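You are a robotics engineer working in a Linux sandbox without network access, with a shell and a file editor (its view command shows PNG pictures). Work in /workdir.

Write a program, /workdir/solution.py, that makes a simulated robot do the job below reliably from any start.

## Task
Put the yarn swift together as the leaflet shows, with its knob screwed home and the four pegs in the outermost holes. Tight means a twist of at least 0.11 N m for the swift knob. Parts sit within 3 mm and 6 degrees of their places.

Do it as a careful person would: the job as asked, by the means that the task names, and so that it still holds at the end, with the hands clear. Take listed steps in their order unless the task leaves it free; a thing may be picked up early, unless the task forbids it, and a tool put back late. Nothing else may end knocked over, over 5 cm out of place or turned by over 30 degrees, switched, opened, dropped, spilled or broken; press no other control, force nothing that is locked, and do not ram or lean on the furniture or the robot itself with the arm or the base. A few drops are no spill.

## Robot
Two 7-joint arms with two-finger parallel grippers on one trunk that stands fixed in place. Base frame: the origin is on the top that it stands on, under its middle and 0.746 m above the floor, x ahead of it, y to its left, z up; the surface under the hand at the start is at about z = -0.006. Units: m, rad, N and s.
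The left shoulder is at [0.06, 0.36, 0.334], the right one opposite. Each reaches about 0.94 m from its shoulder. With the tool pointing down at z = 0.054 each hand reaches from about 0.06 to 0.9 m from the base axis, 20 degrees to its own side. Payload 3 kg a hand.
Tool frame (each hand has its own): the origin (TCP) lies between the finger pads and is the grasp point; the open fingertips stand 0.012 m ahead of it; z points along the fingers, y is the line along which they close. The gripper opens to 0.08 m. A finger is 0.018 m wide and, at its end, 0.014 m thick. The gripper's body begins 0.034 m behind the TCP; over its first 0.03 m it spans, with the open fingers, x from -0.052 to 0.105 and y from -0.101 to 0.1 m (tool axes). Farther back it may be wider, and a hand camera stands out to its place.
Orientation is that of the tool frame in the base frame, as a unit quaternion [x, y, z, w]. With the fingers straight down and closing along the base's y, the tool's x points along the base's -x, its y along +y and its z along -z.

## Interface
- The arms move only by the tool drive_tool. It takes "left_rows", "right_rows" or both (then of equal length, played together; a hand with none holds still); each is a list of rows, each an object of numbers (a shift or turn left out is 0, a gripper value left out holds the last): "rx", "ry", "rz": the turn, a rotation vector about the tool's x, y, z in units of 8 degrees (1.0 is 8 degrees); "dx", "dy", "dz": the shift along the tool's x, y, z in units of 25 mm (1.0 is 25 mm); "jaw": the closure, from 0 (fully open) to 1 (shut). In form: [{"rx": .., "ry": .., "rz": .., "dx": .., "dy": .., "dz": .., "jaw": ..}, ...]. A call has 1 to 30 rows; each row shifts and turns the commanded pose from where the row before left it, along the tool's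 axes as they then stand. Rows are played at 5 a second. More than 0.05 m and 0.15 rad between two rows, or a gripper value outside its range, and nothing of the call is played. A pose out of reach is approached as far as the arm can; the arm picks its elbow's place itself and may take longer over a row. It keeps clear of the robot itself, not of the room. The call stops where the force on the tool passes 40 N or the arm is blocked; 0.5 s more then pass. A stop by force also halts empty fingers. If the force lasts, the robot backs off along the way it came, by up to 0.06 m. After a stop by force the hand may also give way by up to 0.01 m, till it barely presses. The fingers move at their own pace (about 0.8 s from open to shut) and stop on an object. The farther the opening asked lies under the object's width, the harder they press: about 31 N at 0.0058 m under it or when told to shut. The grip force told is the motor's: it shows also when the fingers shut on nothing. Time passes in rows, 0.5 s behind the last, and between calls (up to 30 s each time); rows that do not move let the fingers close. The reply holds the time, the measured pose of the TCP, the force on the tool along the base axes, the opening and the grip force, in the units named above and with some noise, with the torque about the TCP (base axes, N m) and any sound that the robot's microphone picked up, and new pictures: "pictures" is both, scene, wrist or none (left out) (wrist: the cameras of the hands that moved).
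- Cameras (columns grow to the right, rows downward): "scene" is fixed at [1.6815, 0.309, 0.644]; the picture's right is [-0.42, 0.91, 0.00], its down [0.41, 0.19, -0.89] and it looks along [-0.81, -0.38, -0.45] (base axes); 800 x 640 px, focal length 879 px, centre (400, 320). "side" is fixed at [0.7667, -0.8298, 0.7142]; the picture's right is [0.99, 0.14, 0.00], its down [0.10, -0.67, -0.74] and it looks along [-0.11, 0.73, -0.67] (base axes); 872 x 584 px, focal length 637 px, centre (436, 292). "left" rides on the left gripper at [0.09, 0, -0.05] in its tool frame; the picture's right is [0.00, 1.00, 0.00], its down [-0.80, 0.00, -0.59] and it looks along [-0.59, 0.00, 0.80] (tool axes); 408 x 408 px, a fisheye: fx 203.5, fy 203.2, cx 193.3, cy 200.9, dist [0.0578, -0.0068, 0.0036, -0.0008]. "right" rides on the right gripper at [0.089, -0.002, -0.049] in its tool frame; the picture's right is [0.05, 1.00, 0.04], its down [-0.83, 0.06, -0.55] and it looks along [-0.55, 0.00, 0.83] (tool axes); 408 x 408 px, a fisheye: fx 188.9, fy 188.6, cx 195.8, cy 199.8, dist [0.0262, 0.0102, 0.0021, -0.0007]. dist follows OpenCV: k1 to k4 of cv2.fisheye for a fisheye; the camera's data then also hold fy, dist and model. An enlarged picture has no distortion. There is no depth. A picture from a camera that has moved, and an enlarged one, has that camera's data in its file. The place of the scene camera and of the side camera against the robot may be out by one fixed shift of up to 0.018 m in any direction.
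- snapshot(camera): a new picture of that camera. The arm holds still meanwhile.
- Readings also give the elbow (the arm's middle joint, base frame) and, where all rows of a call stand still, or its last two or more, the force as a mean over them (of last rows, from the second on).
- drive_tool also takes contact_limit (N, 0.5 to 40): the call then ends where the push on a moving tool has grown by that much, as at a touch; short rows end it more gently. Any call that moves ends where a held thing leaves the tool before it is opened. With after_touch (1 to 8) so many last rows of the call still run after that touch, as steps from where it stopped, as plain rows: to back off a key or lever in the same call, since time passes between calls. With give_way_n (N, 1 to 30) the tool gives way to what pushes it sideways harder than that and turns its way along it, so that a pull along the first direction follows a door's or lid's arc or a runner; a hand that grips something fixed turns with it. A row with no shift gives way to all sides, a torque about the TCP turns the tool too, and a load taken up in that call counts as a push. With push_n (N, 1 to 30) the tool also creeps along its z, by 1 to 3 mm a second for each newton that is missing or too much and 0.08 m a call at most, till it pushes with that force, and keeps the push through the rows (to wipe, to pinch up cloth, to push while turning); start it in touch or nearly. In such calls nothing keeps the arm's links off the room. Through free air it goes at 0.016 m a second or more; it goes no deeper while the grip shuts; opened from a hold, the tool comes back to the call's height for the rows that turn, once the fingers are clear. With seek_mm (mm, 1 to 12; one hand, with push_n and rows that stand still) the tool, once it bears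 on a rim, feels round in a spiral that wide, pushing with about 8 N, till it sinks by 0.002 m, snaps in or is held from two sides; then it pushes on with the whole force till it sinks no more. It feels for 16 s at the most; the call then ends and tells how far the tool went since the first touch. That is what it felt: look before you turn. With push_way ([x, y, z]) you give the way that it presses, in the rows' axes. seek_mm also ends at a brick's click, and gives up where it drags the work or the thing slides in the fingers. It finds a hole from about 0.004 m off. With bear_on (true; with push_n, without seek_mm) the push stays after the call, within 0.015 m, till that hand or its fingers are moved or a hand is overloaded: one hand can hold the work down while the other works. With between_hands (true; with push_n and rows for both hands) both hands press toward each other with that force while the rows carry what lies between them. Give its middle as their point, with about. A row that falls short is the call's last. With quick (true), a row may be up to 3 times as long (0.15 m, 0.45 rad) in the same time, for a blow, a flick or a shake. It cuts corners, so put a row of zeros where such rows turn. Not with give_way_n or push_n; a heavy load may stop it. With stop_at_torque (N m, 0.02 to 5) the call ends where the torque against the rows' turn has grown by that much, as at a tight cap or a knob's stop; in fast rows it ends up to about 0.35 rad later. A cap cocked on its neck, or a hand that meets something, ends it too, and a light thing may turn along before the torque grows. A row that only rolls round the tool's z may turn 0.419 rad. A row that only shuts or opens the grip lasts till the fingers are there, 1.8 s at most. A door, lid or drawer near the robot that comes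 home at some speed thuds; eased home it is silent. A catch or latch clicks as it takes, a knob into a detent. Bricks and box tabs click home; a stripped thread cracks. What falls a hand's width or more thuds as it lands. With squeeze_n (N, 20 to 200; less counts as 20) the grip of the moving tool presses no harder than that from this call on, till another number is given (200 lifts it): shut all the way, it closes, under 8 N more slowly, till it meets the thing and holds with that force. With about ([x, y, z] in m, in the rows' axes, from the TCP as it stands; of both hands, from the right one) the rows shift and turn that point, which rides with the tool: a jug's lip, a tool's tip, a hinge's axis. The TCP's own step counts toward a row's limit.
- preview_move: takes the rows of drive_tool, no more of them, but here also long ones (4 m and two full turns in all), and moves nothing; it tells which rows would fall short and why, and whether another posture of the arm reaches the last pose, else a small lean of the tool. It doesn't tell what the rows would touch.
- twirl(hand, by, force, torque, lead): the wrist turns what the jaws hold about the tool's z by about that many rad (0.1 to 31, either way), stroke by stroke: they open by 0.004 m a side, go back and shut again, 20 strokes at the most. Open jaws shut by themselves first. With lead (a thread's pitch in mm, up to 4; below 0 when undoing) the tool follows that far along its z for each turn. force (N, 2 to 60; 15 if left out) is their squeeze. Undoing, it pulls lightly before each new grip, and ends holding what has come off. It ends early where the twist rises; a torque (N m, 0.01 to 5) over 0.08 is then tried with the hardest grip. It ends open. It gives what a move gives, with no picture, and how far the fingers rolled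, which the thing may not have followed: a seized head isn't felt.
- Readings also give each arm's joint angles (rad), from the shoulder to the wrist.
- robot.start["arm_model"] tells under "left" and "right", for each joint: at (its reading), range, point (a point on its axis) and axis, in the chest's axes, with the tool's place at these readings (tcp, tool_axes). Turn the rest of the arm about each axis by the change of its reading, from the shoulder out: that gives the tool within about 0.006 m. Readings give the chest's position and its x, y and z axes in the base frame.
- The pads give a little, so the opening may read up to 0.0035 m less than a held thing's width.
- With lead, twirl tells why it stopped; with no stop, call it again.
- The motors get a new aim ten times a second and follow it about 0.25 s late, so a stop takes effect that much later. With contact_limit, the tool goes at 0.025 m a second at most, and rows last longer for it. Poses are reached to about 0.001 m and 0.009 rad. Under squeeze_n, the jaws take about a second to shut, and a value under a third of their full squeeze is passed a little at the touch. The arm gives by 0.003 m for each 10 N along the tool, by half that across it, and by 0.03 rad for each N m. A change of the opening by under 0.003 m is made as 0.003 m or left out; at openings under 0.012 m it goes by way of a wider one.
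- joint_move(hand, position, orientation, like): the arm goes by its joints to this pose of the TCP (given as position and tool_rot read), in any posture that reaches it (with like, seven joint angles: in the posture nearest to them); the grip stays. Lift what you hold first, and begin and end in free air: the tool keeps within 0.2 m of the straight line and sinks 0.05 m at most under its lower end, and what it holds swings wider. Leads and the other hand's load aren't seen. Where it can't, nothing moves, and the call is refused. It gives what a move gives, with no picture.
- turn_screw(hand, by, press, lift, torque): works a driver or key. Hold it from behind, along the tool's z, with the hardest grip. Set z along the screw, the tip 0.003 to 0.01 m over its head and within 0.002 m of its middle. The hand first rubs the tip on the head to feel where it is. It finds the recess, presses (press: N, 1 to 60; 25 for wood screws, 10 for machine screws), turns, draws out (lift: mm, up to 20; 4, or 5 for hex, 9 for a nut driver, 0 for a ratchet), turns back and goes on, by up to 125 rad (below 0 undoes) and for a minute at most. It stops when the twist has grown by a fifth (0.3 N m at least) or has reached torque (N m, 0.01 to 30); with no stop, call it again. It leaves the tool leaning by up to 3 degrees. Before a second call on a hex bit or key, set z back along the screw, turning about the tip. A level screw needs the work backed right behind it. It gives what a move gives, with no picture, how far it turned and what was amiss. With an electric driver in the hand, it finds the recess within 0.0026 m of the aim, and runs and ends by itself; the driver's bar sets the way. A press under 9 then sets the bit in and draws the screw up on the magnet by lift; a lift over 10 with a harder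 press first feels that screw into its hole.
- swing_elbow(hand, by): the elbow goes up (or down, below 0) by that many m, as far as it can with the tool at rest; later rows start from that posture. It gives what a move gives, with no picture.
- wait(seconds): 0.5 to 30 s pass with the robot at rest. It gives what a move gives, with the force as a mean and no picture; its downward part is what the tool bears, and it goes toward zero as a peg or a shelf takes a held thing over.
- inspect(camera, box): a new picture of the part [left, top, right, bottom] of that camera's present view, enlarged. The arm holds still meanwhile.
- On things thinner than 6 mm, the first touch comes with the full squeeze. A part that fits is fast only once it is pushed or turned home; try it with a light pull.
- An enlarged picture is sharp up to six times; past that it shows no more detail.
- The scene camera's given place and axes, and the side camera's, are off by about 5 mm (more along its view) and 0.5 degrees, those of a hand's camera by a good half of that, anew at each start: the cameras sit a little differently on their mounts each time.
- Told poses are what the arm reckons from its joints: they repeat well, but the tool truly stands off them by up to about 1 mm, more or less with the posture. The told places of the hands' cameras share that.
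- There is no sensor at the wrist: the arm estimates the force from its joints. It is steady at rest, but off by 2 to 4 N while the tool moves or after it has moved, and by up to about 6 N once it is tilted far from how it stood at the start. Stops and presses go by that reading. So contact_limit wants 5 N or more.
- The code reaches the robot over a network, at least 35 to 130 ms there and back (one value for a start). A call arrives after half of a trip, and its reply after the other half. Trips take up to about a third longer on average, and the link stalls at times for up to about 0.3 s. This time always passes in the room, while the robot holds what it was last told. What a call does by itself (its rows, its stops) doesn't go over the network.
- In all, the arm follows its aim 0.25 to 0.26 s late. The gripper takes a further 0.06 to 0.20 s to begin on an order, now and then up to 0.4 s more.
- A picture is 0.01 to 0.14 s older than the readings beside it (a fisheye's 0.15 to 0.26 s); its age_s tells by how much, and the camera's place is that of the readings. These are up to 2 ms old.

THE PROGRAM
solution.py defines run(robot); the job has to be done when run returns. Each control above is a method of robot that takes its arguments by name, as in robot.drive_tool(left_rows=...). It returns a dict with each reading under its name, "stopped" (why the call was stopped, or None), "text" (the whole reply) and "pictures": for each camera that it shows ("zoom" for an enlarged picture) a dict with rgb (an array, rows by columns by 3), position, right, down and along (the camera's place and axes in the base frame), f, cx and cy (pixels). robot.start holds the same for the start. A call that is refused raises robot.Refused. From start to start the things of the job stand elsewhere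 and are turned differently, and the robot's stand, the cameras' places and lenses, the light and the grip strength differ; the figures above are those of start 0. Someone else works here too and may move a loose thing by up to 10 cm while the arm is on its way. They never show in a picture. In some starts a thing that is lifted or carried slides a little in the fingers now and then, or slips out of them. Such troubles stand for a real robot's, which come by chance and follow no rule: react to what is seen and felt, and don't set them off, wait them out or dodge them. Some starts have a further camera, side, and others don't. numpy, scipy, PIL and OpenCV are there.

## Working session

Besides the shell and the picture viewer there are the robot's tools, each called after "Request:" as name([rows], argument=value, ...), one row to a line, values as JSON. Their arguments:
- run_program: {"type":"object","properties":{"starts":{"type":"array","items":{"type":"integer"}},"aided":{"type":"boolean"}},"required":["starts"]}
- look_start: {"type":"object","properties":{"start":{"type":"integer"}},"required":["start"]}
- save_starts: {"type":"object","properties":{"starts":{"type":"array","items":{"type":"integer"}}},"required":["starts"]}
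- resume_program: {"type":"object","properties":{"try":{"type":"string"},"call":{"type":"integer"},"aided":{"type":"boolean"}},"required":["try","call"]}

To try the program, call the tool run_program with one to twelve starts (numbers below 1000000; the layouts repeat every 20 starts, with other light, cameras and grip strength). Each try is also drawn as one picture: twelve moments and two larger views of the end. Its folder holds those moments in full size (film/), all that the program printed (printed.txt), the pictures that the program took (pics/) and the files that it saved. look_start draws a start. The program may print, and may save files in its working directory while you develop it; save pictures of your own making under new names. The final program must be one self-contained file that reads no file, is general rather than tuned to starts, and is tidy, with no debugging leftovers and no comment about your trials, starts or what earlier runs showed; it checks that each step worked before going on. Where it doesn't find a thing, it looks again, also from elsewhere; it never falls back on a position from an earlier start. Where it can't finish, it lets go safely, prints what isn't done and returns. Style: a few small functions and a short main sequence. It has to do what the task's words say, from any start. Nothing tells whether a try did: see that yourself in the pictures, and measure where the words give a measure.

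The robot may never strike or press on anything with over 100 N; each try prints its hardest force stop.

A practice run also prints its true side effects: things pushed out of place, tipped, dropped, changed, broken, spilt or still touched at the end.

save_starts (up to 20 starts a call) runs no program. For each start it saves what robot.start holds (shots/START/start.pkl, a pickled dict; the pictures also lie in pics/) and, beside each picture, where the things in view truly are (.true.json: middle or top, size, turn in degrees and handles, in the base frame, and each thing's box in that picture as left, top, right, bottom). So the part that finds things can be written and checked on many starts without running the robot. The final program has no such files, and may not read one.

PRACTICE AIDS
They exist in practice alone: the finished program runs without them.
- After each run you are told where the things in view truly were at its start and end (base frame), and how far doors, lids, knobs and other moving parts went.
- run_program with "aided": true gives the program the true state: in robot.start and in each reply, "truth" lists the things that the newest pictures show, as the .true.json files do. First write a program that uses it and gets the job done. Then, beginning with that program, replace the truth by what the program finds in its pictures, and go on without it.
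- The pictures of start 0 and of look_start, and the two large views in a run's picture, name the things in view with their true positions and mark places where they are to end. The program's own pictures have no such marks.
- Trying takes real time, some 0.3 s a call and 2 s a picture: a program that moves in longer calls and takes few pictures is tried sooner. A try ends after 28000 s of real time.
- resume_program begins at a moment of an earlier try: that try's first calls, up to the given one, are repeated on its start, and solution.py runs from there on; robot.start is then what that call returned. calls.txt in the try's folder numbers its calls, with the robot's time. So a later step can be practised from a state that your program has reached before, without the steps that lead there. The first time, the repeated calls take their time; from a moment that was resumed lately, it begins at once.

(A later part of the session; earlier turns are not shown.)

Request:
run_program(starts=[709,800,802,803,806,808,809,810,812,815,816,819])

```text
start 709: the program ran to its end; ended at 1119 s after 628 calls; force stops 0; side effects: none; picture: runs/053_start709/film.png
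truly, at the start (base frame, m): cross foot middle [0.329, -0.194, 0.008], turned -152.0 degrees; turned spacer middle [0.42, -0.341, 0.019], turned -160.0 degrees; swift arm middle [0.639, -0.323, 0.008], turned -125.0 degrees; swift arm middle [0.841, -0.007, 0.008], turned -135.0 degrees; nylon ring middle [0.447, -0.38, 0.004], turned 4.0 degrees; skein peg middle [0.68, 0.091, 0.048], turned -137.0 degrees; skein peg middle [0.708, 0.122, 0.048], turned -107.0 degrees; skein peg middle [0.736, 0.154, 0.048], turned -26.0 degrees; skein peg middle [0.746, 0.204, 0.046], turned -84.0 degrees; swift knob middle [0.731, -0.044, 0.011], turned -12.0 degrees; yarn swift leaflet middle [0.334, 0.103, 0.125], turned 48.0 degrees; spindle foot middle [0.612, -0.101, 0.047], turned 49.0 degrees; green project board middle [0.637, -0.122, 0.004], turned 49.0 degrees
truly, at the end (base frame, m): cross foot middle [0.61, -0.1, 0.011], turned -42.0 degrees; turned spacer middle [0.61, -0.1, 0.041], turned 14.0 degrees; swift arm middle [0.61, -0.101, 0.069], turned -132.0 degrees; swift arm middle [0.61, -0.1, 0.069], turned -42.0 degrees; nylon ring middle [0.61, -0.101, 0.081], turned 77.0 degrees; skein peg middle [0.714, -0.196, 0.108], turned -123.0 degrees; skein peg middle [0.505, -0.005, 0.109], turned -95.0 degrees; skein peg middle [0.705, 0.004, 0.108], turned -43.0 degrees; skein peg middle [0.515, -0.205, 0.108], turned -84.0 degrees; swift knob middle [0.61, -0.1, 0.097], turned 89.0 degrees; teal t-shirt middle [0.468, 0.533, 0.02], its own corners (two of the hem, then the upper outer ends) [[0.503, 0.478, -0.006], [0.539, 0.563, -0.006], [0.535, 0.603, -0.007], [0.447, 0.443, -0.007]], the middle of its top edge [0.407, 0.615, -0.006], 20% lying open
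The swift is assembled, with its knob tight and four pegs in the outer holes.

start 800: the program ran to its end; ended at 1092 s after 623 calls; force stops 0; side effects: none; picture: runs/053_start800/film.png
truly, at the start (base frame, m): cross foot middle [0.447, -0.185, 0.013], turned -129.0 degrees; turned spacer middle [0.733, -0.275, 0.021], turned -34.0 degrees; swift arm middle [0.564, -0.368, 0.01], turned -124.0 degrees; swift arm middle [0.863, -0.031, 0.01], turned -132.0 degrees; nylon ring middle [0.545, -0.32, 0.005], turned 88.0 degrees; skein peg middle [0.692, 0.08, 0.051], turned -75.0 degrees; skein peg middle [0.721, 0.113, 0.051], turned -178.0 degrees; skein peg middle [0.734, 0.168, 0.049], turned 22.0 degrees; skein peg middle [0.777, 0.18, 0.051], turned 50.0 degrees; swift knob middle [0.846, -0.138, 0.013], turned 166.0 degrees; yarn swift leaflet middle [0.38, 0.079, 0.126], turned 58.0 degrees; spindle foot middle [0.627, -0.119, 0.051], turned 50.0 degrees
truly, at the end (base frame, m): cross foot middle [0.621, -0.121, 0.013], turned -43.0 degrees; turned spacer middle [0.622, -0.122, 0.044], turned 144.0 degrees; swift arm middle [0.622, -0.122, 0.072], turned -133.0 degrees; swift arm middle [0.622, -0.122, 0.072], turned -43.0 degrees; nylon ring middle [0.621, -0.122, 0.085], turned 84.0 degrees; skein peg middle [0.728, -0.221, 0.114], turned -63.0 degrees; skein peg middle [0.515, -0.022, 0.113], turned 164.0 degrees; skein peg middle [0.721, -0.015, 0.113], turned 6.0 degrees; skein peg middle [0.523, -0.228, 0.113], turned 91.0 degrees; swift knob middle [0.621, -0.121, 0.101], turned 50.0 degrees; teal t-shirt middle [0.47, 0.511, 0.021], its own corners (two of the hem, then the upper outer ends) [[0.506, 0.457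, -0.005], [0.541, 0.542, -0.005], [0.535, 0.582, -0.005], [0.451, 0.42, -0.005]], the middle of its top edge [0.408, 0.592, -0.005], 20% lying open
The swift is assembled, with its knob tight and four pegs in the outer holes.

start 802: the program ran to its end; ended at 1033 s after 589 calls; force stops 0; side effects: none; picture: runs/053_start802/film.png
truly, at the start (base frame, m): cross foot middle [0.375, -0.224, 0.018], turned -155.0 degrees; turned spacer middle [0.704, -0.281, 0.027], turned 148.0 degrees; swift arm middle [0.542, -0.37, 0.017], turned 42.0 degrees; swift arm middle [0.86, -0.04, 0.017], turned 55.0 degrees; nylon ring middle [0.42, -0.385, 0.012], turned 129.0 degrees; skein peg middle [0.66, 0.085, 0.056], turned -150.0 degrees; skein peg middle [0.705, 0.101, 0.058], turned -151.0 degrees; skein peg middle [0.732, 0.136, 0.058], turned 30.0 degrees; skein peg middle [0.759, 0.171, 0.058], turned 7.0 degrees; swift knob middle [0.745, -0.03, 0.019], turned -53.0 degrees; spindle foot middle [0.623, -0.137, 0.057], turned 53.0 degrees; green project board middle [0.65, -0.157, 0.013], turned 53.0 degrees; yarn swift leaflet middle [0.285, -0.009, 0.133], turned 56.0 degrees
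truly, at the end (base frame, m): cross foot middle [0.624, -0.138, 0.02], turned -39.0 degrees; turned spacer middle [0.624, -0.137, 0.051], turned 132.0 degrees; swift arm middle [0.625, -0.138, 0.079], turned 50.0 degrees; swift arm middle [0.624, -0.138, 0.079], turned 140.0 degrees; nylon ring middle [0.624, -0.138, 0.092], turned 111.0 degrees; skein peg middle [0.737, -0.231, 0.121], turned -139.0 degrees; skein peg middle [0.719, -0.025, 0.121], turned -152.0 degrees; skein peg middle [0.512, -0.044, 0.121], turned 26.0 degrees; skein peg middle [0.531, -0.25, 0.121], turned 33.0 degrees; swift knob middle [0.625, -0.137, 0.108], turned 156.0 degrees; teal t-shirt middle [0.434, 0.484, 0.028], its own corners (two of the hem, then the upper outer ends) [[0.473, 0.432, 0.002], [0.503, 0.519, 0.002], [0.495, 0.558, 0.001], [0.42, 0.392, 0.001]], the middle of its top edge [0.367, 0.561, 0.002], 20% lying open
The swift is assembled, with its knob tight and four pegs in the outer holes.

start 803: the program ran to its end; ended at 1053 s after 618 calls; force stops 0; side effects: none; picture: runs/053_start803/film.png
truly, at the start (base frame, m): cross foot middle [0.356, -0.204, 0.011], turned 45.0 degrees; turned spacer middle [0.584, -0.348, 0.019], turned 52.0 degrees; swift arm middle [0.505, -0.389, 0.008], turned -112.0 degrees; swift arm middle [0.726, -0.023, 0.008], turned -115.0 degrees; nylon ring middle [0.384, -0.461, 0.003], turned 42.0 degrees; skein peg middle [0.548, 0.078, 0.049], turned 59.0 degrees; skein peg middle [0.57, 0.116, 0.049], turned 7.0 degrees; skein peg middle [0.593, 0.154, 0.049], turned 177.0 degrees; skein peg middle [0.615, 0.192, 0.049], turned -70.0 degrees; swift knob middle [0.61, -0.076, 0.01], turned 109.0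 degrees; spindle foot middle [0.515, -0.131, 0.049], turned 59.0 degrees; green project board middle [0.545, -0.149, 0.004], turned 59.0 degrees; yarn swift leaflet middle [0.227, 0.046, 0.124], turned 64.0 degrees
truly, at the end (base frame, m): cross foot middle [0.514, -0.133, 0.011], turned 146.0 degrees; turned spacer middle [0.513, -0.133, 0.042], turned -161.0 degrees; swift arm middle [0.514, -0.133, 0.071], turned -126.0 degrees; swift arm middle [0.514, -0.134, 0.071], turned -36.0 degrees; nylon ring middle [0.514, -0.133, 0.083], turned 144.0 degrees; skein peg middle [0.634, -0.219, 0.112], turned 101.0 degrees; skein peg middle [0.6, -0.014, 0.112], turned 32.0 degrees; skein peg middle [0.394, -0.048, 0.112], turned 127.0 degrees; skein peg middle [0.428, -0.253, 0.112], turned -61.0 degrees; swift knob middle [0.514, -0.133, 0.1], turned -174.0 degrees; teal t-shirt middle [0.257, 0.464, 0.019], its own corners (two of the hem, then the upper outer ends) [[0.302, 0.417, -0.007], [0.322, 0.506, -0.007], [0.31, 0.545, -0.008], [0.253, 0.371, -0.008]], the middle of its top edge [0.182, 0.533, -0.007], 20% lying open
The swift is assembled, with its knob tight and four pegs in the outer holes.

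start 806: the program ran to its end; ended at 1007 s after 603 calls; force stops 0; side effects: none; picture: runs/053_start806/film.png
truly, at the start (base frame, m): cross foot middle [0.428, -0.229, 0.011], turned -146.0 degrees; turned spacer middle [0.448, -0.483, 0.019], turned -96.0 degrees; swift arm middle [0.685, -0.37, 0.008], turned -127.0 degrees; swift arm middle [0.868, -0.079, 0.008], turned -123.0 degrees; nylon ring middle [0.423, -0.427, 0.003], turned 166.0 degrees; skein peg middle [0.698, 0.036, 0.049], turned -38.0 degrees; skein peg middle [0.726, 0.069, 0.049], turned 70.0 degrees; skein peg middle [0.754, 0.103, 0.049], turned -129.0 degrees; skein peg middle [0.782, 0.136, 0.049], turned 28.0 degrees; swift knob middle [0.773, -0.048, 0.01], turned -50.0 degrees; spindle foot middle [0.632, -0.163, 0.049], turned 50.0 degrees; green project board middle [0.658, -0.185, 0.004], turned 50.0 degrees; yarn swift leaflet middle [0.307, -0.01, 0.124], turned 61.0 degrees
truly, at the end (base frame, m): cross foot middle [0.632, -0.163, 0.011], turned -41.0 degrees; turned spacer middle [0.633, -0.164, 0.042], turned 104.0 degrees; swift arm middle [0.633, -0.163, 0.07], turned -133.0 degrees; swift arm middle [0.632, -0.164, 0.07], turned -43.0 degrees; nylon ring middle [0.632, -0.163, 0.083], turned -180.0 degrees; skein peg middle [0.739, -0.262, 0.111], turned -40.0 degrees; skein peg middle [0.525, -0.065, 0.112], turned 157.0 degrees; skein peg middle [0.732, -0.056, 0.111], turned -134.0 degrees; skein peg middle [0.534, -0.27, 0.112], turned 54.0 degrees; swift knob middle [0.632, -0.163, 0.099], turned 0.0 degrees; teal t-shirt middle [0.475, 0.466, 0.019], its own corners (two of the hem, then the upper outer ends) [[0.511, 0.412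, -0.007], [0.545, 0.497, -0.007], [0.539, 0.538, -0.007], [0.455, 0.375, -0.007]], the middle of its top edge [0.412, 0.547, -0.007], 20% lying open
The swift is assembled, with its knob tight and four pegs in the outer holes.

start 808: the program ran to its end; ended at 1423 s after 1263 calls; force stops 0; side effects: none; picture: runs/053_start808/film.png
truly, at the start (base frame, m): cross foot middle [0.332, -0.103, 0.012], turned 23.0 degrees; turned spacer middle [0.307, -0.31, 0.02], turned -101.0 degrees; swift arm middle [0.644, -0.207, 0.009], turned -127.0 degrees; swift arm middle [0.776, 0.043, 0.009], turned -136.0 degrees; nylon ring middle [0.508, -0.275, 0.004], turned 47.0 degrees; skein peg middle [0.604, 0.156, 0.051], turned -77.0 degrees; skein peg middle [0.616, 0.21, 0.049], turned 148.0 degrees; skein peg middle [0.662, 0.223, 0.051], turned -139.0 degrees; skein peg middle [0.666, 0.265, 0.049], turned 152.0 degrees; swift knob middle [0.726, 0.082, 0.012], turned 147.0 degrees; yarn swift leaflet middle [0.301, 0.182, 0.125], turned 44.0 degrees; spindle foot middle [0.537, -0.046, 0.05], turned 50.0 degrees; green project board middle [0.563, -0.068, 0.005], turned 50.0 degrees
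truly, at the end (base frame, m): cross foot middle [0.537, -0.046, 0.012], turned -40.0 degrees; turned spacer middle [0.537, -0.047, 0.044], turned 17.0 degrees; swift arm middle [0.537, -0.047, 0.072], turned -152.0 degrees; swift arm middle [0.537, -0.047, 0.072], turned -61.0 degrees; nylon ring middle [0.537, -0.046, 0.085], turned 176.0 degrees; skein peg middle [0.604, 0.155, 0.051], turned -77.0 degrees; skein peg middle [0.616, 0.21, 0.049], turned 148.0 degrees; skein peg middle [0.662, 0.223, 0.051], turned -139.0 degrees; skein peg middle [0.666, 0.265, 0.049], turned 152.0 degrees; swift knob middle [0.551, -0.295, 0.012], turned 148.0 degrees; teal t-shirt middle [0.383, 0.584, 0.02], its own corners (two of the hem, then the upper outer ends) [[0.419, 0.53, -0.006], [0.454, 0.615, -0.006], [0.448, 0.655, -0.007], [0.363, 0.493, -0.007]], the middle of its top edge [0.321, 0.665, -0.006], 20% lying open
Looking again, as the knob does not sit right.
Looking again, as no hand can bring the knob to its place.
Looking again, as the knob is not where it was.
Looking again, as the knob is not where it was.
Looking again, as the knob is not where it was.
Looking again, as the knob is not where it was.
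Looking again, as the knob is not where it was.
Looking again, as the knob is not where it was.
Looking again, as the knob is not where it was.
Looking again, as the knob is not where it was.
Looking again, as the knob is not where it was.
Looking again, as the knob is not where it was.
Looking again, as the knob is not where it was.
Looking again, as the knob is not where it was.
Looking again, as the knob is not where it was.
Looking again, as the knob is not where it was.
Looking again, as the knob is not where it was.
Looking again, as the knob is not where it was.
Looking again, as the knob is not where it was.
Looking again, as the knob is not where it was.
Not done: knob, tightening, peg, peg, peg, peg

start 809: the program ran to its end; ended at 1012 s after 615 calls; force stops 0; side effects: none; picture: runs/053_start809/film.png
truly, at the start (base frame, m): cross foot middle [0.329, -0.194, 0.008], turned -152.0 degrees; turned spacer middle [0.42, -0.341, 0.019], turned -160.0 degrees; swift arm middle [0.639, -0.323, 0.008], turned -125.0 degrees; swift arm middle [0.841, -0.007, 0.008], turned -135.0 degrees; nylon ring middle [0.447, -0.38, 0.004], turned 4.0 degrees; skein peg middle [0.68, 0.091, 0.048], turned -137.0 degrees; skein peg middle [0.708, 0.122, 0.048], turned -107.0 degrees; skein peg middle [0.736, 0.154, 0.048], turned -26.0 degrees; skein peg middle [0.746, 0.204, 0.046], turned -84.0 degrees; swift knob middle [0.731, -0.044, 0.011], turned -12.0 degrees; spindle foot middle [0.612, -0.101, 0.047], turned 49.0 degrees; yarn swift leaflet middle [0.334, 0.103, 0.125], turned 48.0 degrees; green project board middle [0.637, -0.122, 0.004], turned 49.0 degrees
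truly, at the end (base frame, m): cross foot middle [0.611, -0.101, 0.011], turned -41.0 degrees; turned spacer middle [0.611, -0.101, 0.041], turned -150.0 degrees; swift arm middle [0.611, -0.101, 0.069], turned -131.0 degrees; swift arm middle [0.61, -0.101, 0.069], turned -41.0 degrees; nylon ring middle [0.611, -0.101, 0.081], turned 108.0 degrees; skein peg middle [0.717, -0.195, 0.108], turned -125.0 degrees; skein peg middle [0.504, -0.008, 0.108], turned -94.0 degrees; skein peg middle [0.704, 0.005, 0.108], turned -43.0 degrees; skein peg middle [0.518, -0.207, 0.11], turned -84.0 degrees; swift knob middle [0.611, -0.101, 0.097], turned 48.0 degrees
The swift is assembled, with its knob tight and four pegs in the outer holes.

start 810: the program ran to its end; ended at 1382 s after 879 calls; force stops 0; side effects: none; picture: runs/053_start810/film.png
truly, at the start (base frame, m): cross foot middle [0.357, -0.241, 0.011], turned -158.0 degrees; turned spacer middle [0.502, -0.378, 0.02], turned 91.0 degrees; swift arm middle [0.659, -0.325, 0.01], turned 46.0 degrees; swift arm middle [0.839, -0.064, 0.01], turned -135.0 degrees; nylon ring middle [0.429, -0.454, 0.005], turned 31.0 degrees; skein peg middle [0.694, 0.05, 0.05], turned 47.0 degrees; skein peg middle [0.723, 0.082, 0.05], turned 48.0 degrees; skein peg middle [0.751, 0.114, 0.05], turned 61.0 degrees; skein peg middle [0.78, 0.146, 0.05], turned 55.0 degrees; swift knob middle [0.748, 0.002, 0.012], turned -117.0 degrees; yarn swift leaflet middle [0.339, 0.033, 0.126], turned 47.0 degrees; spindle foot middle [0.624, -0.142, 0.049], turned 48.0 degrees; green project board middle [0.649, -0.164, 0.006], turned 48.0 degrees
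truly, at the end (base frame, m): cross foot middle [0.626, -0.14, 0.013], turned -44.0 degrees; turned spacer middle [0.626, -0.14, 0.043], turned -75.0 degrees; swift arm middle [0.626, -0.14, 0.07], turned 44.0 degrees; swift arm middle [0.626, -0.14, 0.07], turned -46.0 degrees; nylon ring middle [0.626, -0.14, 0.083], turned 57.0 degrees; skein peg middle [0.725, -0.241, 0.111], turned 57.0 degrees; skein peg middle [0.728, -0.039, 0.111], turned 41.0 degrees; skein peg middle [0.526, -0.038, 0.111], turned 56.0 degrees; skein peg middle [0.525, -0.239, 0.112], turned 81.0 degrees; swift knob middle [0.626, -0.14, 0.099], turned -74.0 degrees; teal t-shirt middle [0.486, 0.493, 0.021], its own corners (two of the hem, then the upper outer ends) [[0.52, 0.438, -0.005], [0.557, 0.522, -0.005], [0.553, 0.562, -0.005], [0.464, 0.403, -0.005]], the middle of its top edge [0.425, 0.575, -0.005], 20% lying open
Looking again, as the upper arm slipped out of the fingers.
Looking again, as the spacer slipped out of the fingers.
Looking again, as the upper arm slipped out of the fingers.
The swift is assembled, with its knob tight and four pegs in the outer holes.

start 812: the program ran to its end; ended at 1128 s after 668 calls; force stops 0; side effects: none; picture: runs/053_start812/film.png
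truly, at the start (base frame, m): cross foot middle [0.412, -0.13, 0.014], turned -176.0 degrees; turned spacer middle [0.407, -0.374, 0.023], turned 135.0 degrees; swift arm middle [0.562, -0.369, 0.013], turned -129.0 degrees; swift arm middle [0.858, -0.03, 0.013], turned -124.0 degrees; nylon ring middle [0.622, -0.407, 0.005], turned 77.0 degrees; skein peg middle [0.68, 0.071, 0.053], turned -142.0 degrees; skein peg middle [0.708, 0.103, 0.053], turned 49.0 degrees; skein peg middle [0.736, 0.135, 0.053], turned -114.0 degrees; skein peg middle [0.742, 0.176, 0.051], turned -174.0 degrees; swift knob middle [0.755, -0.037, 0.015], turned 55.0 degrees; teal t-shirt middle [0.466, 0.511, 0.025], its own corners (two of the hem, then the upper outer ends) [[0.501, 0.456, -0.002], [0.537, 0.541, -0.002], [0.532, 0.581, -0.002], [0.445, 0.42, -0.002]], the middle of its top edge [0.405, 0.593, -0.001], 20% lying open; spindle foot middle [0.612, -0.122, 0.052], turned 49.0 degrees
truly, at the end (base frame, m): cross foot middle [0.611, -0.122, 0.016], turned 131.0 degrees; turned spacer middle [0.611, -0.122, 0.046], turned 81.0 degrees; swift arm middle [0.612, -0.122, 0.074], turned -140.0 degrees; swift arm middle [0.611, -0.122, 0.074], turned -50.0 degrees; nylon ring middle [0.611, -0.122, 0.086], turned 174.0 degrees; skein peg middle [0.703, -0.232, 0.114], turned -133.0 degrees; skein peg middle [0.721, -0.031, 0.114], turned 38.0 degrees; skein peg middle [0.52, -0.013, 0.114], turned -108.0 degrees; skein peg middle [0.502, -0.213, 0.114], turned -168.0 degrees; swift knob middle [0.612, -0.122, 0.102], turned -149.0 degrees; teal t-shirt middle [0.466, 0.511, 0.025], its own corners (two of the hem, then the upper outer ends) [[0.501, 0.456, -0.002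], [0.537, 0.541, -0.002], [0.532, 0.581, -0.002], [0.445, 0.42, -0.002]], the middle of its top edge [0.405, 0.593, -0.001], 20% lying open
Looking again, as the spacer is not where it was.
The swift is assembled, with its knob tight and four pegs in the outer holes.

start 815: the program ran to its end; ended at 1184 s after 659 calls; force stops 0; side effects: none; picture: runs/053_start815/film.png
truly, at the start (base frame, m): cross foot middle [0.466, -0.126, 0.018], turned -139.0 degrees; turned spacer middle [0.693, -0.286, 0.026], turned -14.0 degrees; swift arm middle [0.619, -0.29, 0.015], turned -126.0 degrees; swift arm middle [0.827, 0.032, 0.015], turned 48.0 degrees; nylon ring middle [0.469, -0.28, 0.01], turned 1.0 degrees; skein peg middle [0.662, 0.143, 0.056], turned 140.0 degrees; skein peg middle [0.685, 0.18, 0.056], turned 107.0 degrees; skein peg middle [0.681, 0.224, 0.054], turned -108.0 degrees; skein peg middle [0.707, 0.26, 0.054], turned 131.0 degrees; swift knob middle [0.806, -0.087, 0.017], turned 12.0 degrees; yarn swift leaflet middle [0.303, 0.052, 0.131], turned 61.0 degrees; spindle foot middle [0.626, -0.063, 0.055], turned 58.0 degrees; green project board middle [0.654, -0.081, 0.011], turned 58.0 degrees
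truly, at the end (base frame, m): cross foot middle [0.627, -0.064, 0.018], turned 147.0 degrees; turned spacer middle [0.627, -0.064, 0.049], turned 164.0 degrees; swift arm middle [0.627, -0.063, 0.077], turned -125.0 degrees; swift arm middle [0.626, -0.063, 0.077], turned 145.0 degrees; nylon ring middle [0.627, -0.064, 0.09], turned -103.0 degrees; skein peg middle [0.746, -0.146, 0.118], turned 136.0 degrees; skein peg middle [0.507, 0.02, 0.118], turned 91.0 degrees; skein peg middle [0.71, 0.057, 0.118], turned -110.0 degrees; skein peg middle [0.544, -0.183, 0.118], turned 160.0 degrees; swift knob middle [0.627, -0.064, 0.106], turned -95.0 degrees; teal t-shirt middle [0.38, 0.538, 0.026], its own corners (two of the hem, then the upper outer ends) [[0.424, 0.489, 0.0], [0.446, 0.578, 0.0], [0.434, 0.617, 0.0], [0.374, 0.445, 0.0]], the middle of its top edge [0.307, 0.608, 0.0], 20% lying open
The swift is assembled, with its knob tight and four pegs in the outer holes.

start 816: the program ran to its end; ended at 980 s after 584 calls; force stops 0; side effects: none; picture: runs/053_start816/film.png
truly, at the start (base frame, m): cross foot middle [0.458, -0.211, 0.013], turned 97.0 degrees; turned spacer middle [0.42, -0.449, 0.021], turned -137.0 degrees; swift arm middle [0.66, -0.298, 0.01], turned -148.0 degrees; swift arm middle [0.845, -0.06, 0.01], turned 49.0 degrees; nylon ring middle [0.428, -0.366, 0.006], turned -58.0 degrees; skein peg middle [0.68, 0.06, 0.05], turned 140.0 degrees; skein peg middle [0.684, 0.104, 0.048], turned -96.0 degrees; skein peg middle [0.731, 0.129, 0.05], turned 50.0 degrees; skein peg middle [0.756, 0.164, 0.05], turned 54.0 degrees; swift knob middle [0.816, -0.16, 0.013], turned 131.0 degrees; yarn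 swift leaflet middle [0.306, 0.004, 0.127], turned 56.0 degrees; spindle foot middle [0.629, -0.138, 0.05], turned 54.0 degrees; green project board middle [0.656, -0.158, 0.007], turned 54.0 degrees
truly, at the end (base frame, m): cross foot middle [0.629, -0.138, 0.013], turned 143.0 degrees; turned spacer middle [0.628, -0.138, 0.044], turned 132.0 degrees; swift arm middle [0.629, -0.138, 0.071], turned -129.0 degrees; swift arm middle [0.628, -0.138, 0.071], turned 141.0 degrees; nylon ring middle [0.628, -0.139, 0.084], turned -29.0 degrees; skein peg middle [0.74, -0.227, 0.112], turned 109.0 degrees; skein peg middle [0.718, -0.026, 0.112], turned -96.0 degrees; skein peg middle [0.517, -0.049, 0.112], turned 60.0 degrees; skein peg middle [0.54, -0.249, 0.112], turned 84.0 degrees; swift knob middle [0.629, -0.138, 0.1], turned 131.0 degrees; teal t-shirt middle [0.428, 0.48, 0.022], its own corners (two of the hem, then the upper outer ends) [[0.469, 0.428, -0.004], [0.497, 0.515, -0.004], [0.488, 0.555, -0.005], [0.416, 0.387, -0.005]], the middle of its top edge [0.361, 0.555, -0.004], 20% lying open
truly, parts that move: pink mailer front wall turns from 90 (shut) to 0 (open) degrees: -0 at the start, -0 to -0 on the way, -0 at the end; pink mailer right front ear turns from 90 (shut) to 0 (open) degrees: -0 at the start, -0 to -0 on the way, -0 at the end
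The swift is assembled, with its knob tight and four pegs in the outer holes.

start 819: the program ran to its end; ended at 974 s after 595 calls; force stops 0; side effects: none; picture: runs/053_start819/film.png
truly, at the start (base frame, m): cross foot middle [0.406, -0.18, 0.016], turned 11.0 degrees; turned spacer middle [0.716, -0.324, 0.025], turned -13.0 degrees; swift arm middle [0.323, -0.458, 0.015], turned -100.0 degrees; swift arm middle [0.798, -0.141, 0.015], turned -126.0 degrees; nylon ring middle [0.577, -0.488, 0.007], turned -58.0 degrees; skein peg middle [0.642, -0.029, 0.054], turned -43.0 degrees; skein peg middle [0.672, 0.001, 0.054], turned 155.0 degrees; skein peg middle [0.677, 0.043, 0.052], turned -33.0 degrees; skein peg middle [0.73, 0.062, 0.054], turned -38.0 degrees; swift knob middle [0.69, -0.116, 0.017], turned -30.0 degrees; spindle foot middle [0.566, -0.217, 0.054], turned 46.0 degrees; green project board middle [0.59, -0.239, 0.011], turned 46.0 degrees; yarn swift leaflet middle [0.247, -0.048, 0.132], turned 46.0 degrees
truly, at the end (base frame, m): cross foot middle [0.564, -0.215, 0.018], turned 130.0 degrees; turned spacer middle [0.564, -0.215, 0.048], turned -124.0 degrees; swift arm middle [0.563, -0.215, 0.075], turned 39.0 degrees; swift arm middle [0.563, -0.215, 0.075], turned -51.0 degrees; nylon ring middle [0.563, -0.215, 0.087], turned 77.0 degrees; skein peg middle [0.651, -0.325, 0.115], turned -35.0 degrees; skein peg middle [0.673, -0.128, 0.115], turned 178.0 degrees; skein peg middle [0.475, -0.105, 0.115], turned -56.0 degrees; skein peg middle [0.454, -0.303, 0.115], turned 3.0 degrees; swift knob middle [0.564, -0.215, 0.103], turned -61.0 degrees; teal t-shirt middle [0.45, 0.423, 0.027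], its own corners (two of the hem, then the upper outer ends) [[0.483, 0.366, 0.001], [0.523, 0.449, 0.001], [0.52, 0.49, 0.0], [0.425, 0.333, 0.0]], the middle of its top edge [0.393, 0.507, 0.001], 20% lying open
The swift is assembled, with its knob tight and four pegs in the outer holes.
```

```bash
cd /workdir && md5sum solution.py solution_053.py && ls runs | tail -14 && cat runs/053_start808/printed.txt | head -60 && ls runs/053_start808/pics | wc -l && wc -l runs/053_start808/calls.txt && ls src
```

```text
5db803dc90b72109e6a8690abc49e4ce  solution.py
5db803dc90b72109e6a8690abc49e4ce  solution_053.py
052_start718
052_start719
053_start709
053_start800
053_start802
053_start803
053_start806
053_start808
053_start809
053_start810
053_start812
053_start815
053_start816
053_start819
Looking again, as the knob does not sit right.
Looking again, as no hand can bring the knob to its place.
Looking again, as the knob is not where it was.
Looking again, as the knob is not where it was.
Looking again, as the knob is not where it was.
Looking again, as the knob is not where it was.
Looking again, as the knob is not where it was.
Looking again, as the knob is not where it was.
Looking again, as the knob is not where it was.
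Looking again, as the knob is not where it was.
Looking again, as the knob is not where it was.
Looking again, as the knob is not where it was.
Looking again, as the knob is not where it was.
Looking again, as the knob is not where it was.
Looking again, as the knob is not where it was.
Looking again, as the knob is not where it was.
Looking again, as the knob is not where it was.
Looking again, as the knob is not where it was.
Looking again, as the knob is not where it was.
Looking again, as the knob is not where it was.
Not done: knob, tightening, peg, peg, peg, peg
1180
1262 runs/053_start808/calls.txt
10_geometry.py
20_parts.py
30_vision.py
40_hand.py
50_bench.py
60_search.py
65_look.py
70_plan.py
80_moves.py
90_job.py
```

```bash
cd /workdir && ls runs/053_start808 && cut -c1-170 runs/053_start808/calls.txt | tail -260 | head -170
```

```text
calls.txt
film
film.png
pics
printed.txt
solution.py
1003 1165.9 s joint_move
1004 1167.0 s wait
1005 1167.0 s inspect
1006 1167.1 s inspect
1007 1167.2 s snapshot
1008 1169.2 s joint_move
1009 1170.2 s wait
1010 1170.3 s inspect
1011 1170.4 s inspect
1012 1170.4 s snapshot
1013 1173.2 s joint_move
1014 1176.7 s joint_move
1015 1177.7 s wait
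1016 1178.0 s inspect
1017 1178.1 s inspect
1018 1178.1 s snapshot
1019 1180.2 s joint_move
1020 1181.2 s wait
1021 1181.3 s inspect
1022 1181.4 s inspect
1023 1181.5 s snapshot
1024 1182.8 s joint_move
1025 1183.9 s wait
1026 1184.0 s inspect
1027 1184.0 s inspect
1028 1184.1 s snapshot
1029 1185.3 s joint_move
1030 1186.4 s wait
1031 1186.5 s inspect
1032 1186.5 s inspect
1033 1186.6 s snapshot
1034 1192.5 s joint_move
1035 1195.6 s joint_move
1036 1196.6 s wait
1037 1196.7 s inspect
1038 1197.8 s wait
1039 1198.6 s drive_tool
1040 1201.2 s drive_tool
1041 1202.2 s wait
1042 1205.0 s joint_move
1043 1206.1 s wait
1044 1206.1 s inspect
1045 1206.2 s inspect
1046 1206.3 s snapshot
1047 1208.9 s joint_move
1048 1210.1 s wait
1049 1210.1 s inspect
1050 1210.2 s inspect
1051 1210.3 s snapshot
1052 1212.1 s joint_move
1053 1213.2 s wait
1054 1213.2 s inspect
1055 1213.3 s inspect
1056 1213.4 s snapshot
1057 1216.7 s joint_move
1058 1220.9 s joint_move
1059 1222.0 s wait
1060 1222.0 s inspect
1061 1222.1 s inspect
1062 1222.2 s snapshot
1063 1223.6 s joint_move
1064 1224.7 s wait
1065 1224.7 s inspect
1066 1224.8 s inspect
1067 1224.9 s snapshot
1068 1226.9 s joint_move
1069 1228.0 s wait
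1070 1228.0 s inspect
1071 1228.1 s inspect
1072 1228.2 s snapshot
1073 1229.4 s joint_move
1074 1230.5 s wait
1075 1230.5 s inspect
1076 1230.6 s inspect
1077 1230.7 s snapshot
1078 1237.8 s joint_move
1079 1240.8 s joint_move
1080 1241.9 s wait
1081 1242.0 s inspect
1082 1243.1 s wait
1083 1243.9 s drive_tool
1084 1246.5 s drive_tool
1085 1247.5 s wait
1086 1250.3 s joint_move
1087 1251.3 s wait
1088 1251.4 s inspect
1089 1251.5 s inspect
1090 1251.6 s snapshot
1091 1253.5 s joint_move
1092 1254.6 s wait
1093 1254.6 s inspect
1094 1254.8 s inspect
1095 1254.9 s snapshot
1096 1256.7 s joint_move
1097 1257.8 s wait
1098 1257.8 s inspect
1099 1257.9 s inspect
1100 1258.0 s snapshot
1101 1260.5 s joint_move
1102 1264.0 s joint_move
1103 1265.1 s wait
1104 1265.2 s inspect
1105 1265.3 s inspect
1106 1265.4 s snapshot
1107 1267.5 s joint_move
1108 1268.5 s wait
1109 1268.6 s inspect
1110 1268.6 s inspect
1111 1268.7 s snapshot
1112 1270.0 s joint_move
1113 1271.1 s wait
1114 1271.2 s inspect
1115 1271.2 s inspect
1116 1271.3 s snapshot
1117 1272.6 s joint_move
1118 1273.6 s wait
1119 1273.7 s inspect
1120 1273.8 s inspect
1121 1273.9 s snapshot
1122 1280.5 s joint_move
1123 1282.8 s joint_move
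1124 1283.9 s wait
1125 1284.0 s inspect
1126 1285.1 s wait
1127 1285.9 s drive_tool
1128 1288.5 s drive_tool
1129 1289.5 s wait
1130 1292.3 s joint_move
1131 1293.3 s wait
1132 1293.4 s inspect
1133 1293.5 s inspect
1134 1293.6 s snapshot
1135 1295.5 s joint_move
1136 1296.6 s wait
1137 1296.6 s inspect
1138 1296.7 s inspect
1139 1296.7 s snapshot
1140 1298.6 s joint_move
1141 1299.6 s wait
1142 1299.7 s inspect
1143 1299.8 s inspect
1144 1299.8 s snapshot
1145 1303.1 s joint_move
1146 1307.1 s joint_move
1147 1308.1 s wait
1148 1308.2 s inspect
1149 1308.5 s inspect
1150 1308.6 s snapshot
1151 1310.6 s joint_move
1152 1311.7 s wait
1153 1311.8 s inspect
1154 1311.8 s inspect
1155 1311.9 s snapshot
1156 1313.4 s joint_move
1157 1314.4 s wait
1158 1314.5 s inspect
1159 1314.6 s inspect
1160 1314.7 s snapshot
1161 1316.0 s joint_move
1162 1317.1 s wait
1163 1317.1 s inspect
1164 1317.2 s inspect
1165 1317.3 s snapshot
1166 1323.2 s joint_move
1167 1325.7 s joint_move
1168 1326.7 s wait
1169 1326.8 s inspect
1170 1328.0 s wait
1171 1328.7 s drive_tool
1172 1331.3 s drive_tool
```

View /workdir/runs/053_start808/film.png

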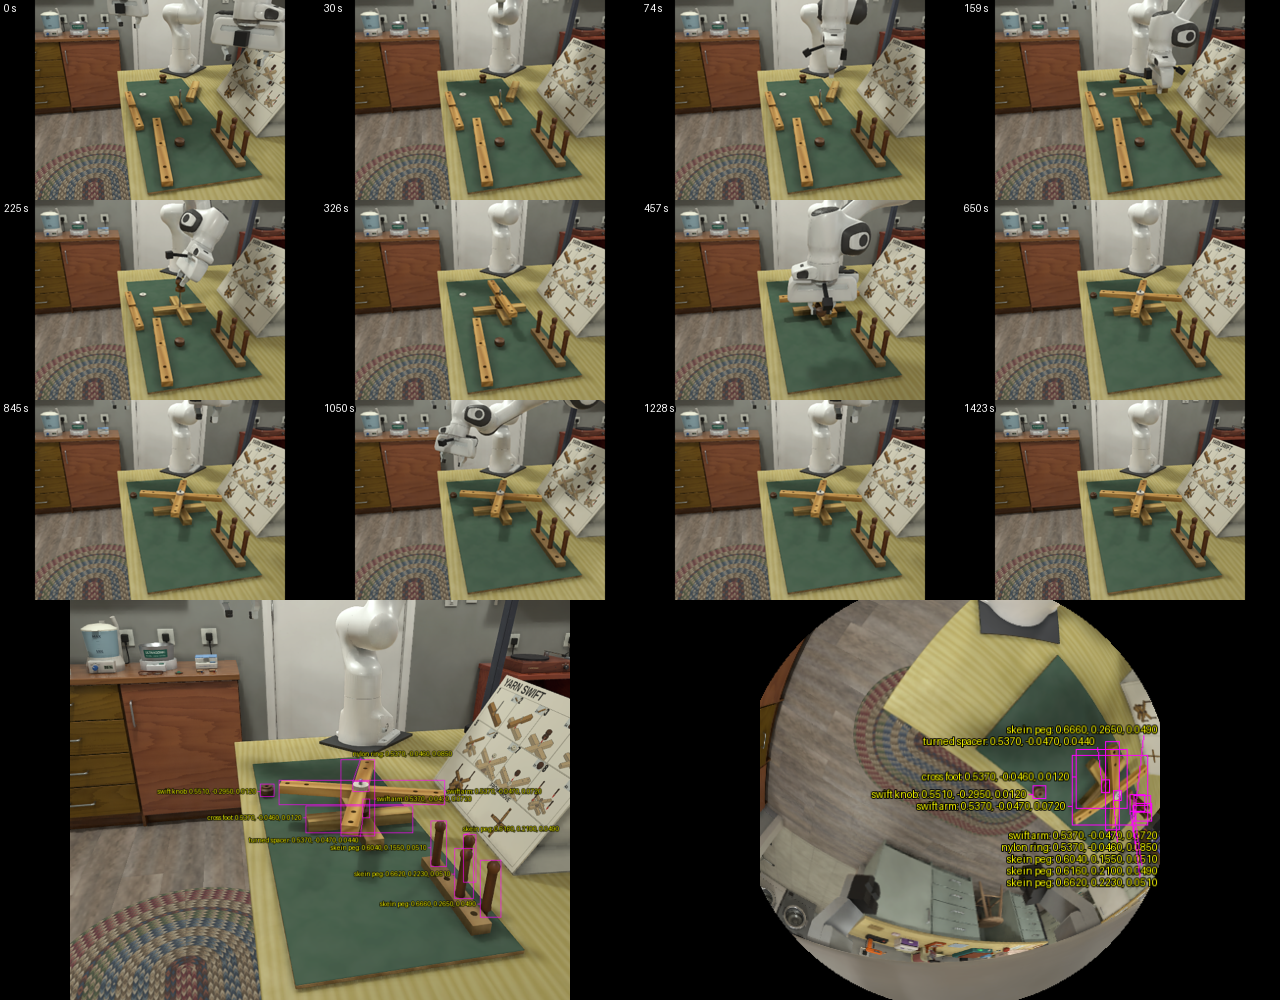

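```bash
cd /workdir && cat src/90_job.py
```

```text
# ---------------------------------------------------------------- the job

TIGHT = 0.18


def is_seated(part, seat):
    """Whether a part is level and right down in its seat; the spindle or a hole centres it."""
    error = inv(pose_of(seat)) @ part.pose
    if norm(error[:2, 3]) > 10 * MM:
        return False
    if part.kind is KNOB:
        return abs(error[2, 3]) < 12 * MM
    twist = wrap(heading(error[:3, 0]), np.pi) if part.kind in BARS else 0
    level = error[2, 2] > np.cos(4 * DEG)
    return level and -3 * MM < error[2, 3] < 2.3 * MM and abs(twist) < 4 * DEG


def get_at(bench, part):
    """The hand that can take a part, once it is drawn in or what is in its way is moved."""
    if hand := bench.holder(part) or taker(bench, part, bench.others(part)):
        return hand
    if part.kind in BARS and not taker(bench, part, []):
        draw_nearer(bench, part)
        raise Trouble(f"the {part.kind.name} had to be drawn nearer")
    if crowd := crowd_round(bench, part):
        for other in crowd:
            move_aside(bench, other)
    elif way := way_to_uncover(bench, part):
        move_swift(bench, *way)
    return taker(bench, part, bench.others(part))


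def move_aside(bench, part):
    """Move a part to a spot that it can be mounted from, if a hand can."""
    hand = get_at(bench, part)
    spot = hand and spot_aside(bench, part, hand)
    return spot and transfer(bench, part, spot)


def make_way(bench):
    """Move the parts that would be under the swift or out of reach when their turn comes."""
    for part in sorted(bench.loose(*STACK, PEG), key=lambda part: not bench.holder(part)):
        if bench.holder(part) and part.kind is bench.due:
            return
        if bench.holder(part) or not is_handy(bench, part, part.pose):
            move_aside(bench, part)


def mount_next(bench):
    """Put a part of the kind that is due into its seat; False if no hand can."""
    def effort(part, seat):
        return 0 if is_stuck(part, seat) else best_plan(bench, part, seat).cost

    kind, seats, parts = bench.due, open_seats(bench, bench.due), bench.next_parts()
    for seat in sorted(seats, key=lambda seat: not any(is_stuck(part, seat) for part in parts)):
        part = min(parts, key=lambda part: effort(part, seat))
        if part.kind is kind and (is_seated(part, seat) or transfer(bench, part, seat)):
            if not is_seated(part, seat):
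                raise Trouble(f"the {kind.name} does not sit right")
            bench.swift.append(part)
            return True
    return False


def run_down(bench, hand):
    """Twirl the knob down its thread until it is felt and seen to bear on the ring."""
    foot, knob = bench.mounted(FOOT, KNOB)
    grasp = shift(-knob.centre) @ hand.aim
    for _ in range(10):
        at_seat = hand.twirl(10)
        hand.rest()
        if not measure_swift(bench, hand, knob, 2 * MM, TWIRLED):
            raise Trouble("the knob is not where it was")
        wound = rotvec_of(inv(grasp) @ hand.aim)[2]
        hand.drive(shift(knob.centre) @ grasp @ turn(wrap(wound, KNOB.period) * Z))
        if at_seat and foot.local(knob.pose[:3, 3])[2] < KNOB_HOME + 2:
            return
    raise Trouble("the knob does not run down its thread")


def tighten(hand):
    """With the middle of the pads, turn the knob on by small steps until the twists of the last
    four average high enough; bearing down keeps the feet from turning along."""
    height, twists = hand.tool[2, 3] - 4 * MM, []
    hand.settle_at(height)
    while sum(twists[-4:]) < 4 * TIGHT:
        if len(twists) == 20:
            raise Trouble("the knob does not get tight")
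        hand.set_gap(0)
        hand.bear_and_turn(5, force=5)
        loaded = hand.reading("moment")[2]
        hand.set_gap(hand.gap + 0.012)
        twists.append(loaded - hand.reading("moment")[2])
        hand.settle_at(height)


def leave_knob(hand, knob):
    """Raise the open fingers off the knob; if it clings to a pad, set it down and pry it loose."""
    height, rise = hand.tool[2, 3], 0.012
    for force in (15, 15, 20, 25, 30):
        hand.settle_at(height + rise)
        hand.rest()
        under = knob.at(shift((hand.tool[:3, 3] - knob.centre) * [1, 1, 0]) @ knob.pose)
        views = hand.look_at(under, rise)
        found = best_fit(fit(under.at(shift(aside * hand.tool[:3, 1] + up * Z) @ under.pose), views,
                             shifts=SLIDE, turns=TWIRLED)
                         for aside in (-6 * MM, 0, 6 * MM) for up in (0, rise))
        if found.part.centre[2] < knob.centre[2] + rise / 2:
            return
        hand.drive(above(hand.aim, -rise), 0.01, contact_limit=15)
        hand.bear_and_turn(8, force)
    hand.settle_at(height)
    raise Trouble("the knob clings to a finger")


def screw_home(bench):
    """Run the knob down its thread, tighten it and take the hand off it."""
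    arm, knob = bench.mounted(UPPER_ARM, KNOB)
    plan = approach(bench, knob, seat_of(bench, KNOB))
    if plan is NO_PLAN:
        raise Trouble("the knob cannot be reached")
    reach_for(knob, plan)
    try:
        run_down(bench, plan.hand)
        tighten(plan.hand)
    finally:
        leave_knob(plan.hand, knob)
    bench.tight = True
    let_go(plan.hand, STANDOFF)
    if not measure_swift(bench, plan.hand, arm, turns=TWIRLED):
        raise Trouble("the swift has turned with its knob")


def check_result(bench):
    """See that all pegs are still in their places, and line the arms up with the feet."""
    foot, arm = bench.mounted(FOOT, LOWER_ARM)
    for _ in range(3):
        hand = review_swift(bench)
        for peg in bench.mounted(PEG):
            if not measure(bench, peg, hand.look_at(peg), SLIDE, SPIN):
                bench.forget(peg)
                raise Trouble("a peg has left its place")
        askew = wrap(heading(foot.axes[:, 0]) - heading(arm.axes[:, 0]), np.pi)
        if abs(askew) < 3 * DEG:
            return
        move_swift(bench, np.zeros(3), askew)
    raise Trouble("the arms do not stay in line with the feet")


def give_up_on(bench, part):
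    """Put a part back if it is held, so that it is looked for and taken anew."""
    if hand := bench.holder(part):
        put_back(bench, hand)
    bench.forget(part)
    raise Trouble(f"no hand can bring the {part.kind.name} to its place")


def assemble(bench, attempt):
    if not bench.swift:
        get_bearings(bench, 0.4 * np.sin(2 * attempt))
    if any(hand.load for hand in bench.hands):
        along = bench.board.local(bench.swift[0].centre)[0] * MM
        locate_swift(bench, survey(bench, (along - 0.08, along + 0.08))[0])
    else:
        take_stock(bench)
    while len(bench.mounted(PEG)) < 4:
        if bench.due in BARS:
            make_way(bench)
        if bench.due is PEG and not bench.tight:
            screw_home(bench)
        if mount_next(bench):
            continue
        if not (move_aside(bench, bench.next_parts()[0]) and mount_next(bench)):
            give_up_on(bench, bench.next_parts()[0])
    check_result(bench)


def back_off(bench):
    """Draw the hands up from the work, leaving behind anything but a known load."""
    for hand in bench.hands:
        hand.rest()
        hand.mishaps.append(hand.aim)
        with suppress(Trouble):
            if hand.load:
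                check_load(bench, hand)
        if hand.aim[2, 3] < 0.2:
            if not hand.load:
                hand.set_gap(hand.gap + 0.012)
            hand.drive(above(hand.aim, LIFT), 0.06)


def finish(bench):
    """Put back what is still held, or else set it down below, and take the hands away."""
    for hand in bench.hands:
        with suppress(Trouble, bench.robot.Refused):
            if hand.load:
                put_back(bench, hand)
        with suppress(Trouble):
            bench.park(hand)
        if hand.load:
            hand.drive(above(hand.aim, -hand.aim[2, 3]), 0.025, contact_limit=TOUCH)
            let_go(hand, 0.25)


def run(robot):
    bench = Bench(robot)
    for attempt in range(20):
        try:
            assemble(bench, attempt)
            print("The swift is assembled, with its knob tight and four pegs in the outer holes.")
            break
        except (Trouble, robot.Refused) as trouble:
            print(f"Looking again, as {trouble}.")
            back_off(bench)
    else:
        undone = [kind.name for kind in STACK[max(len(bench.swift), 1):]]
        undone += ["tightening"] * (not bench.tight) + ["peg"] * (4 - len(bench.mounted(PEG)))
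        print("Not done:", ", ".join(undone or ["the last check"]))
    finish(bench)
```

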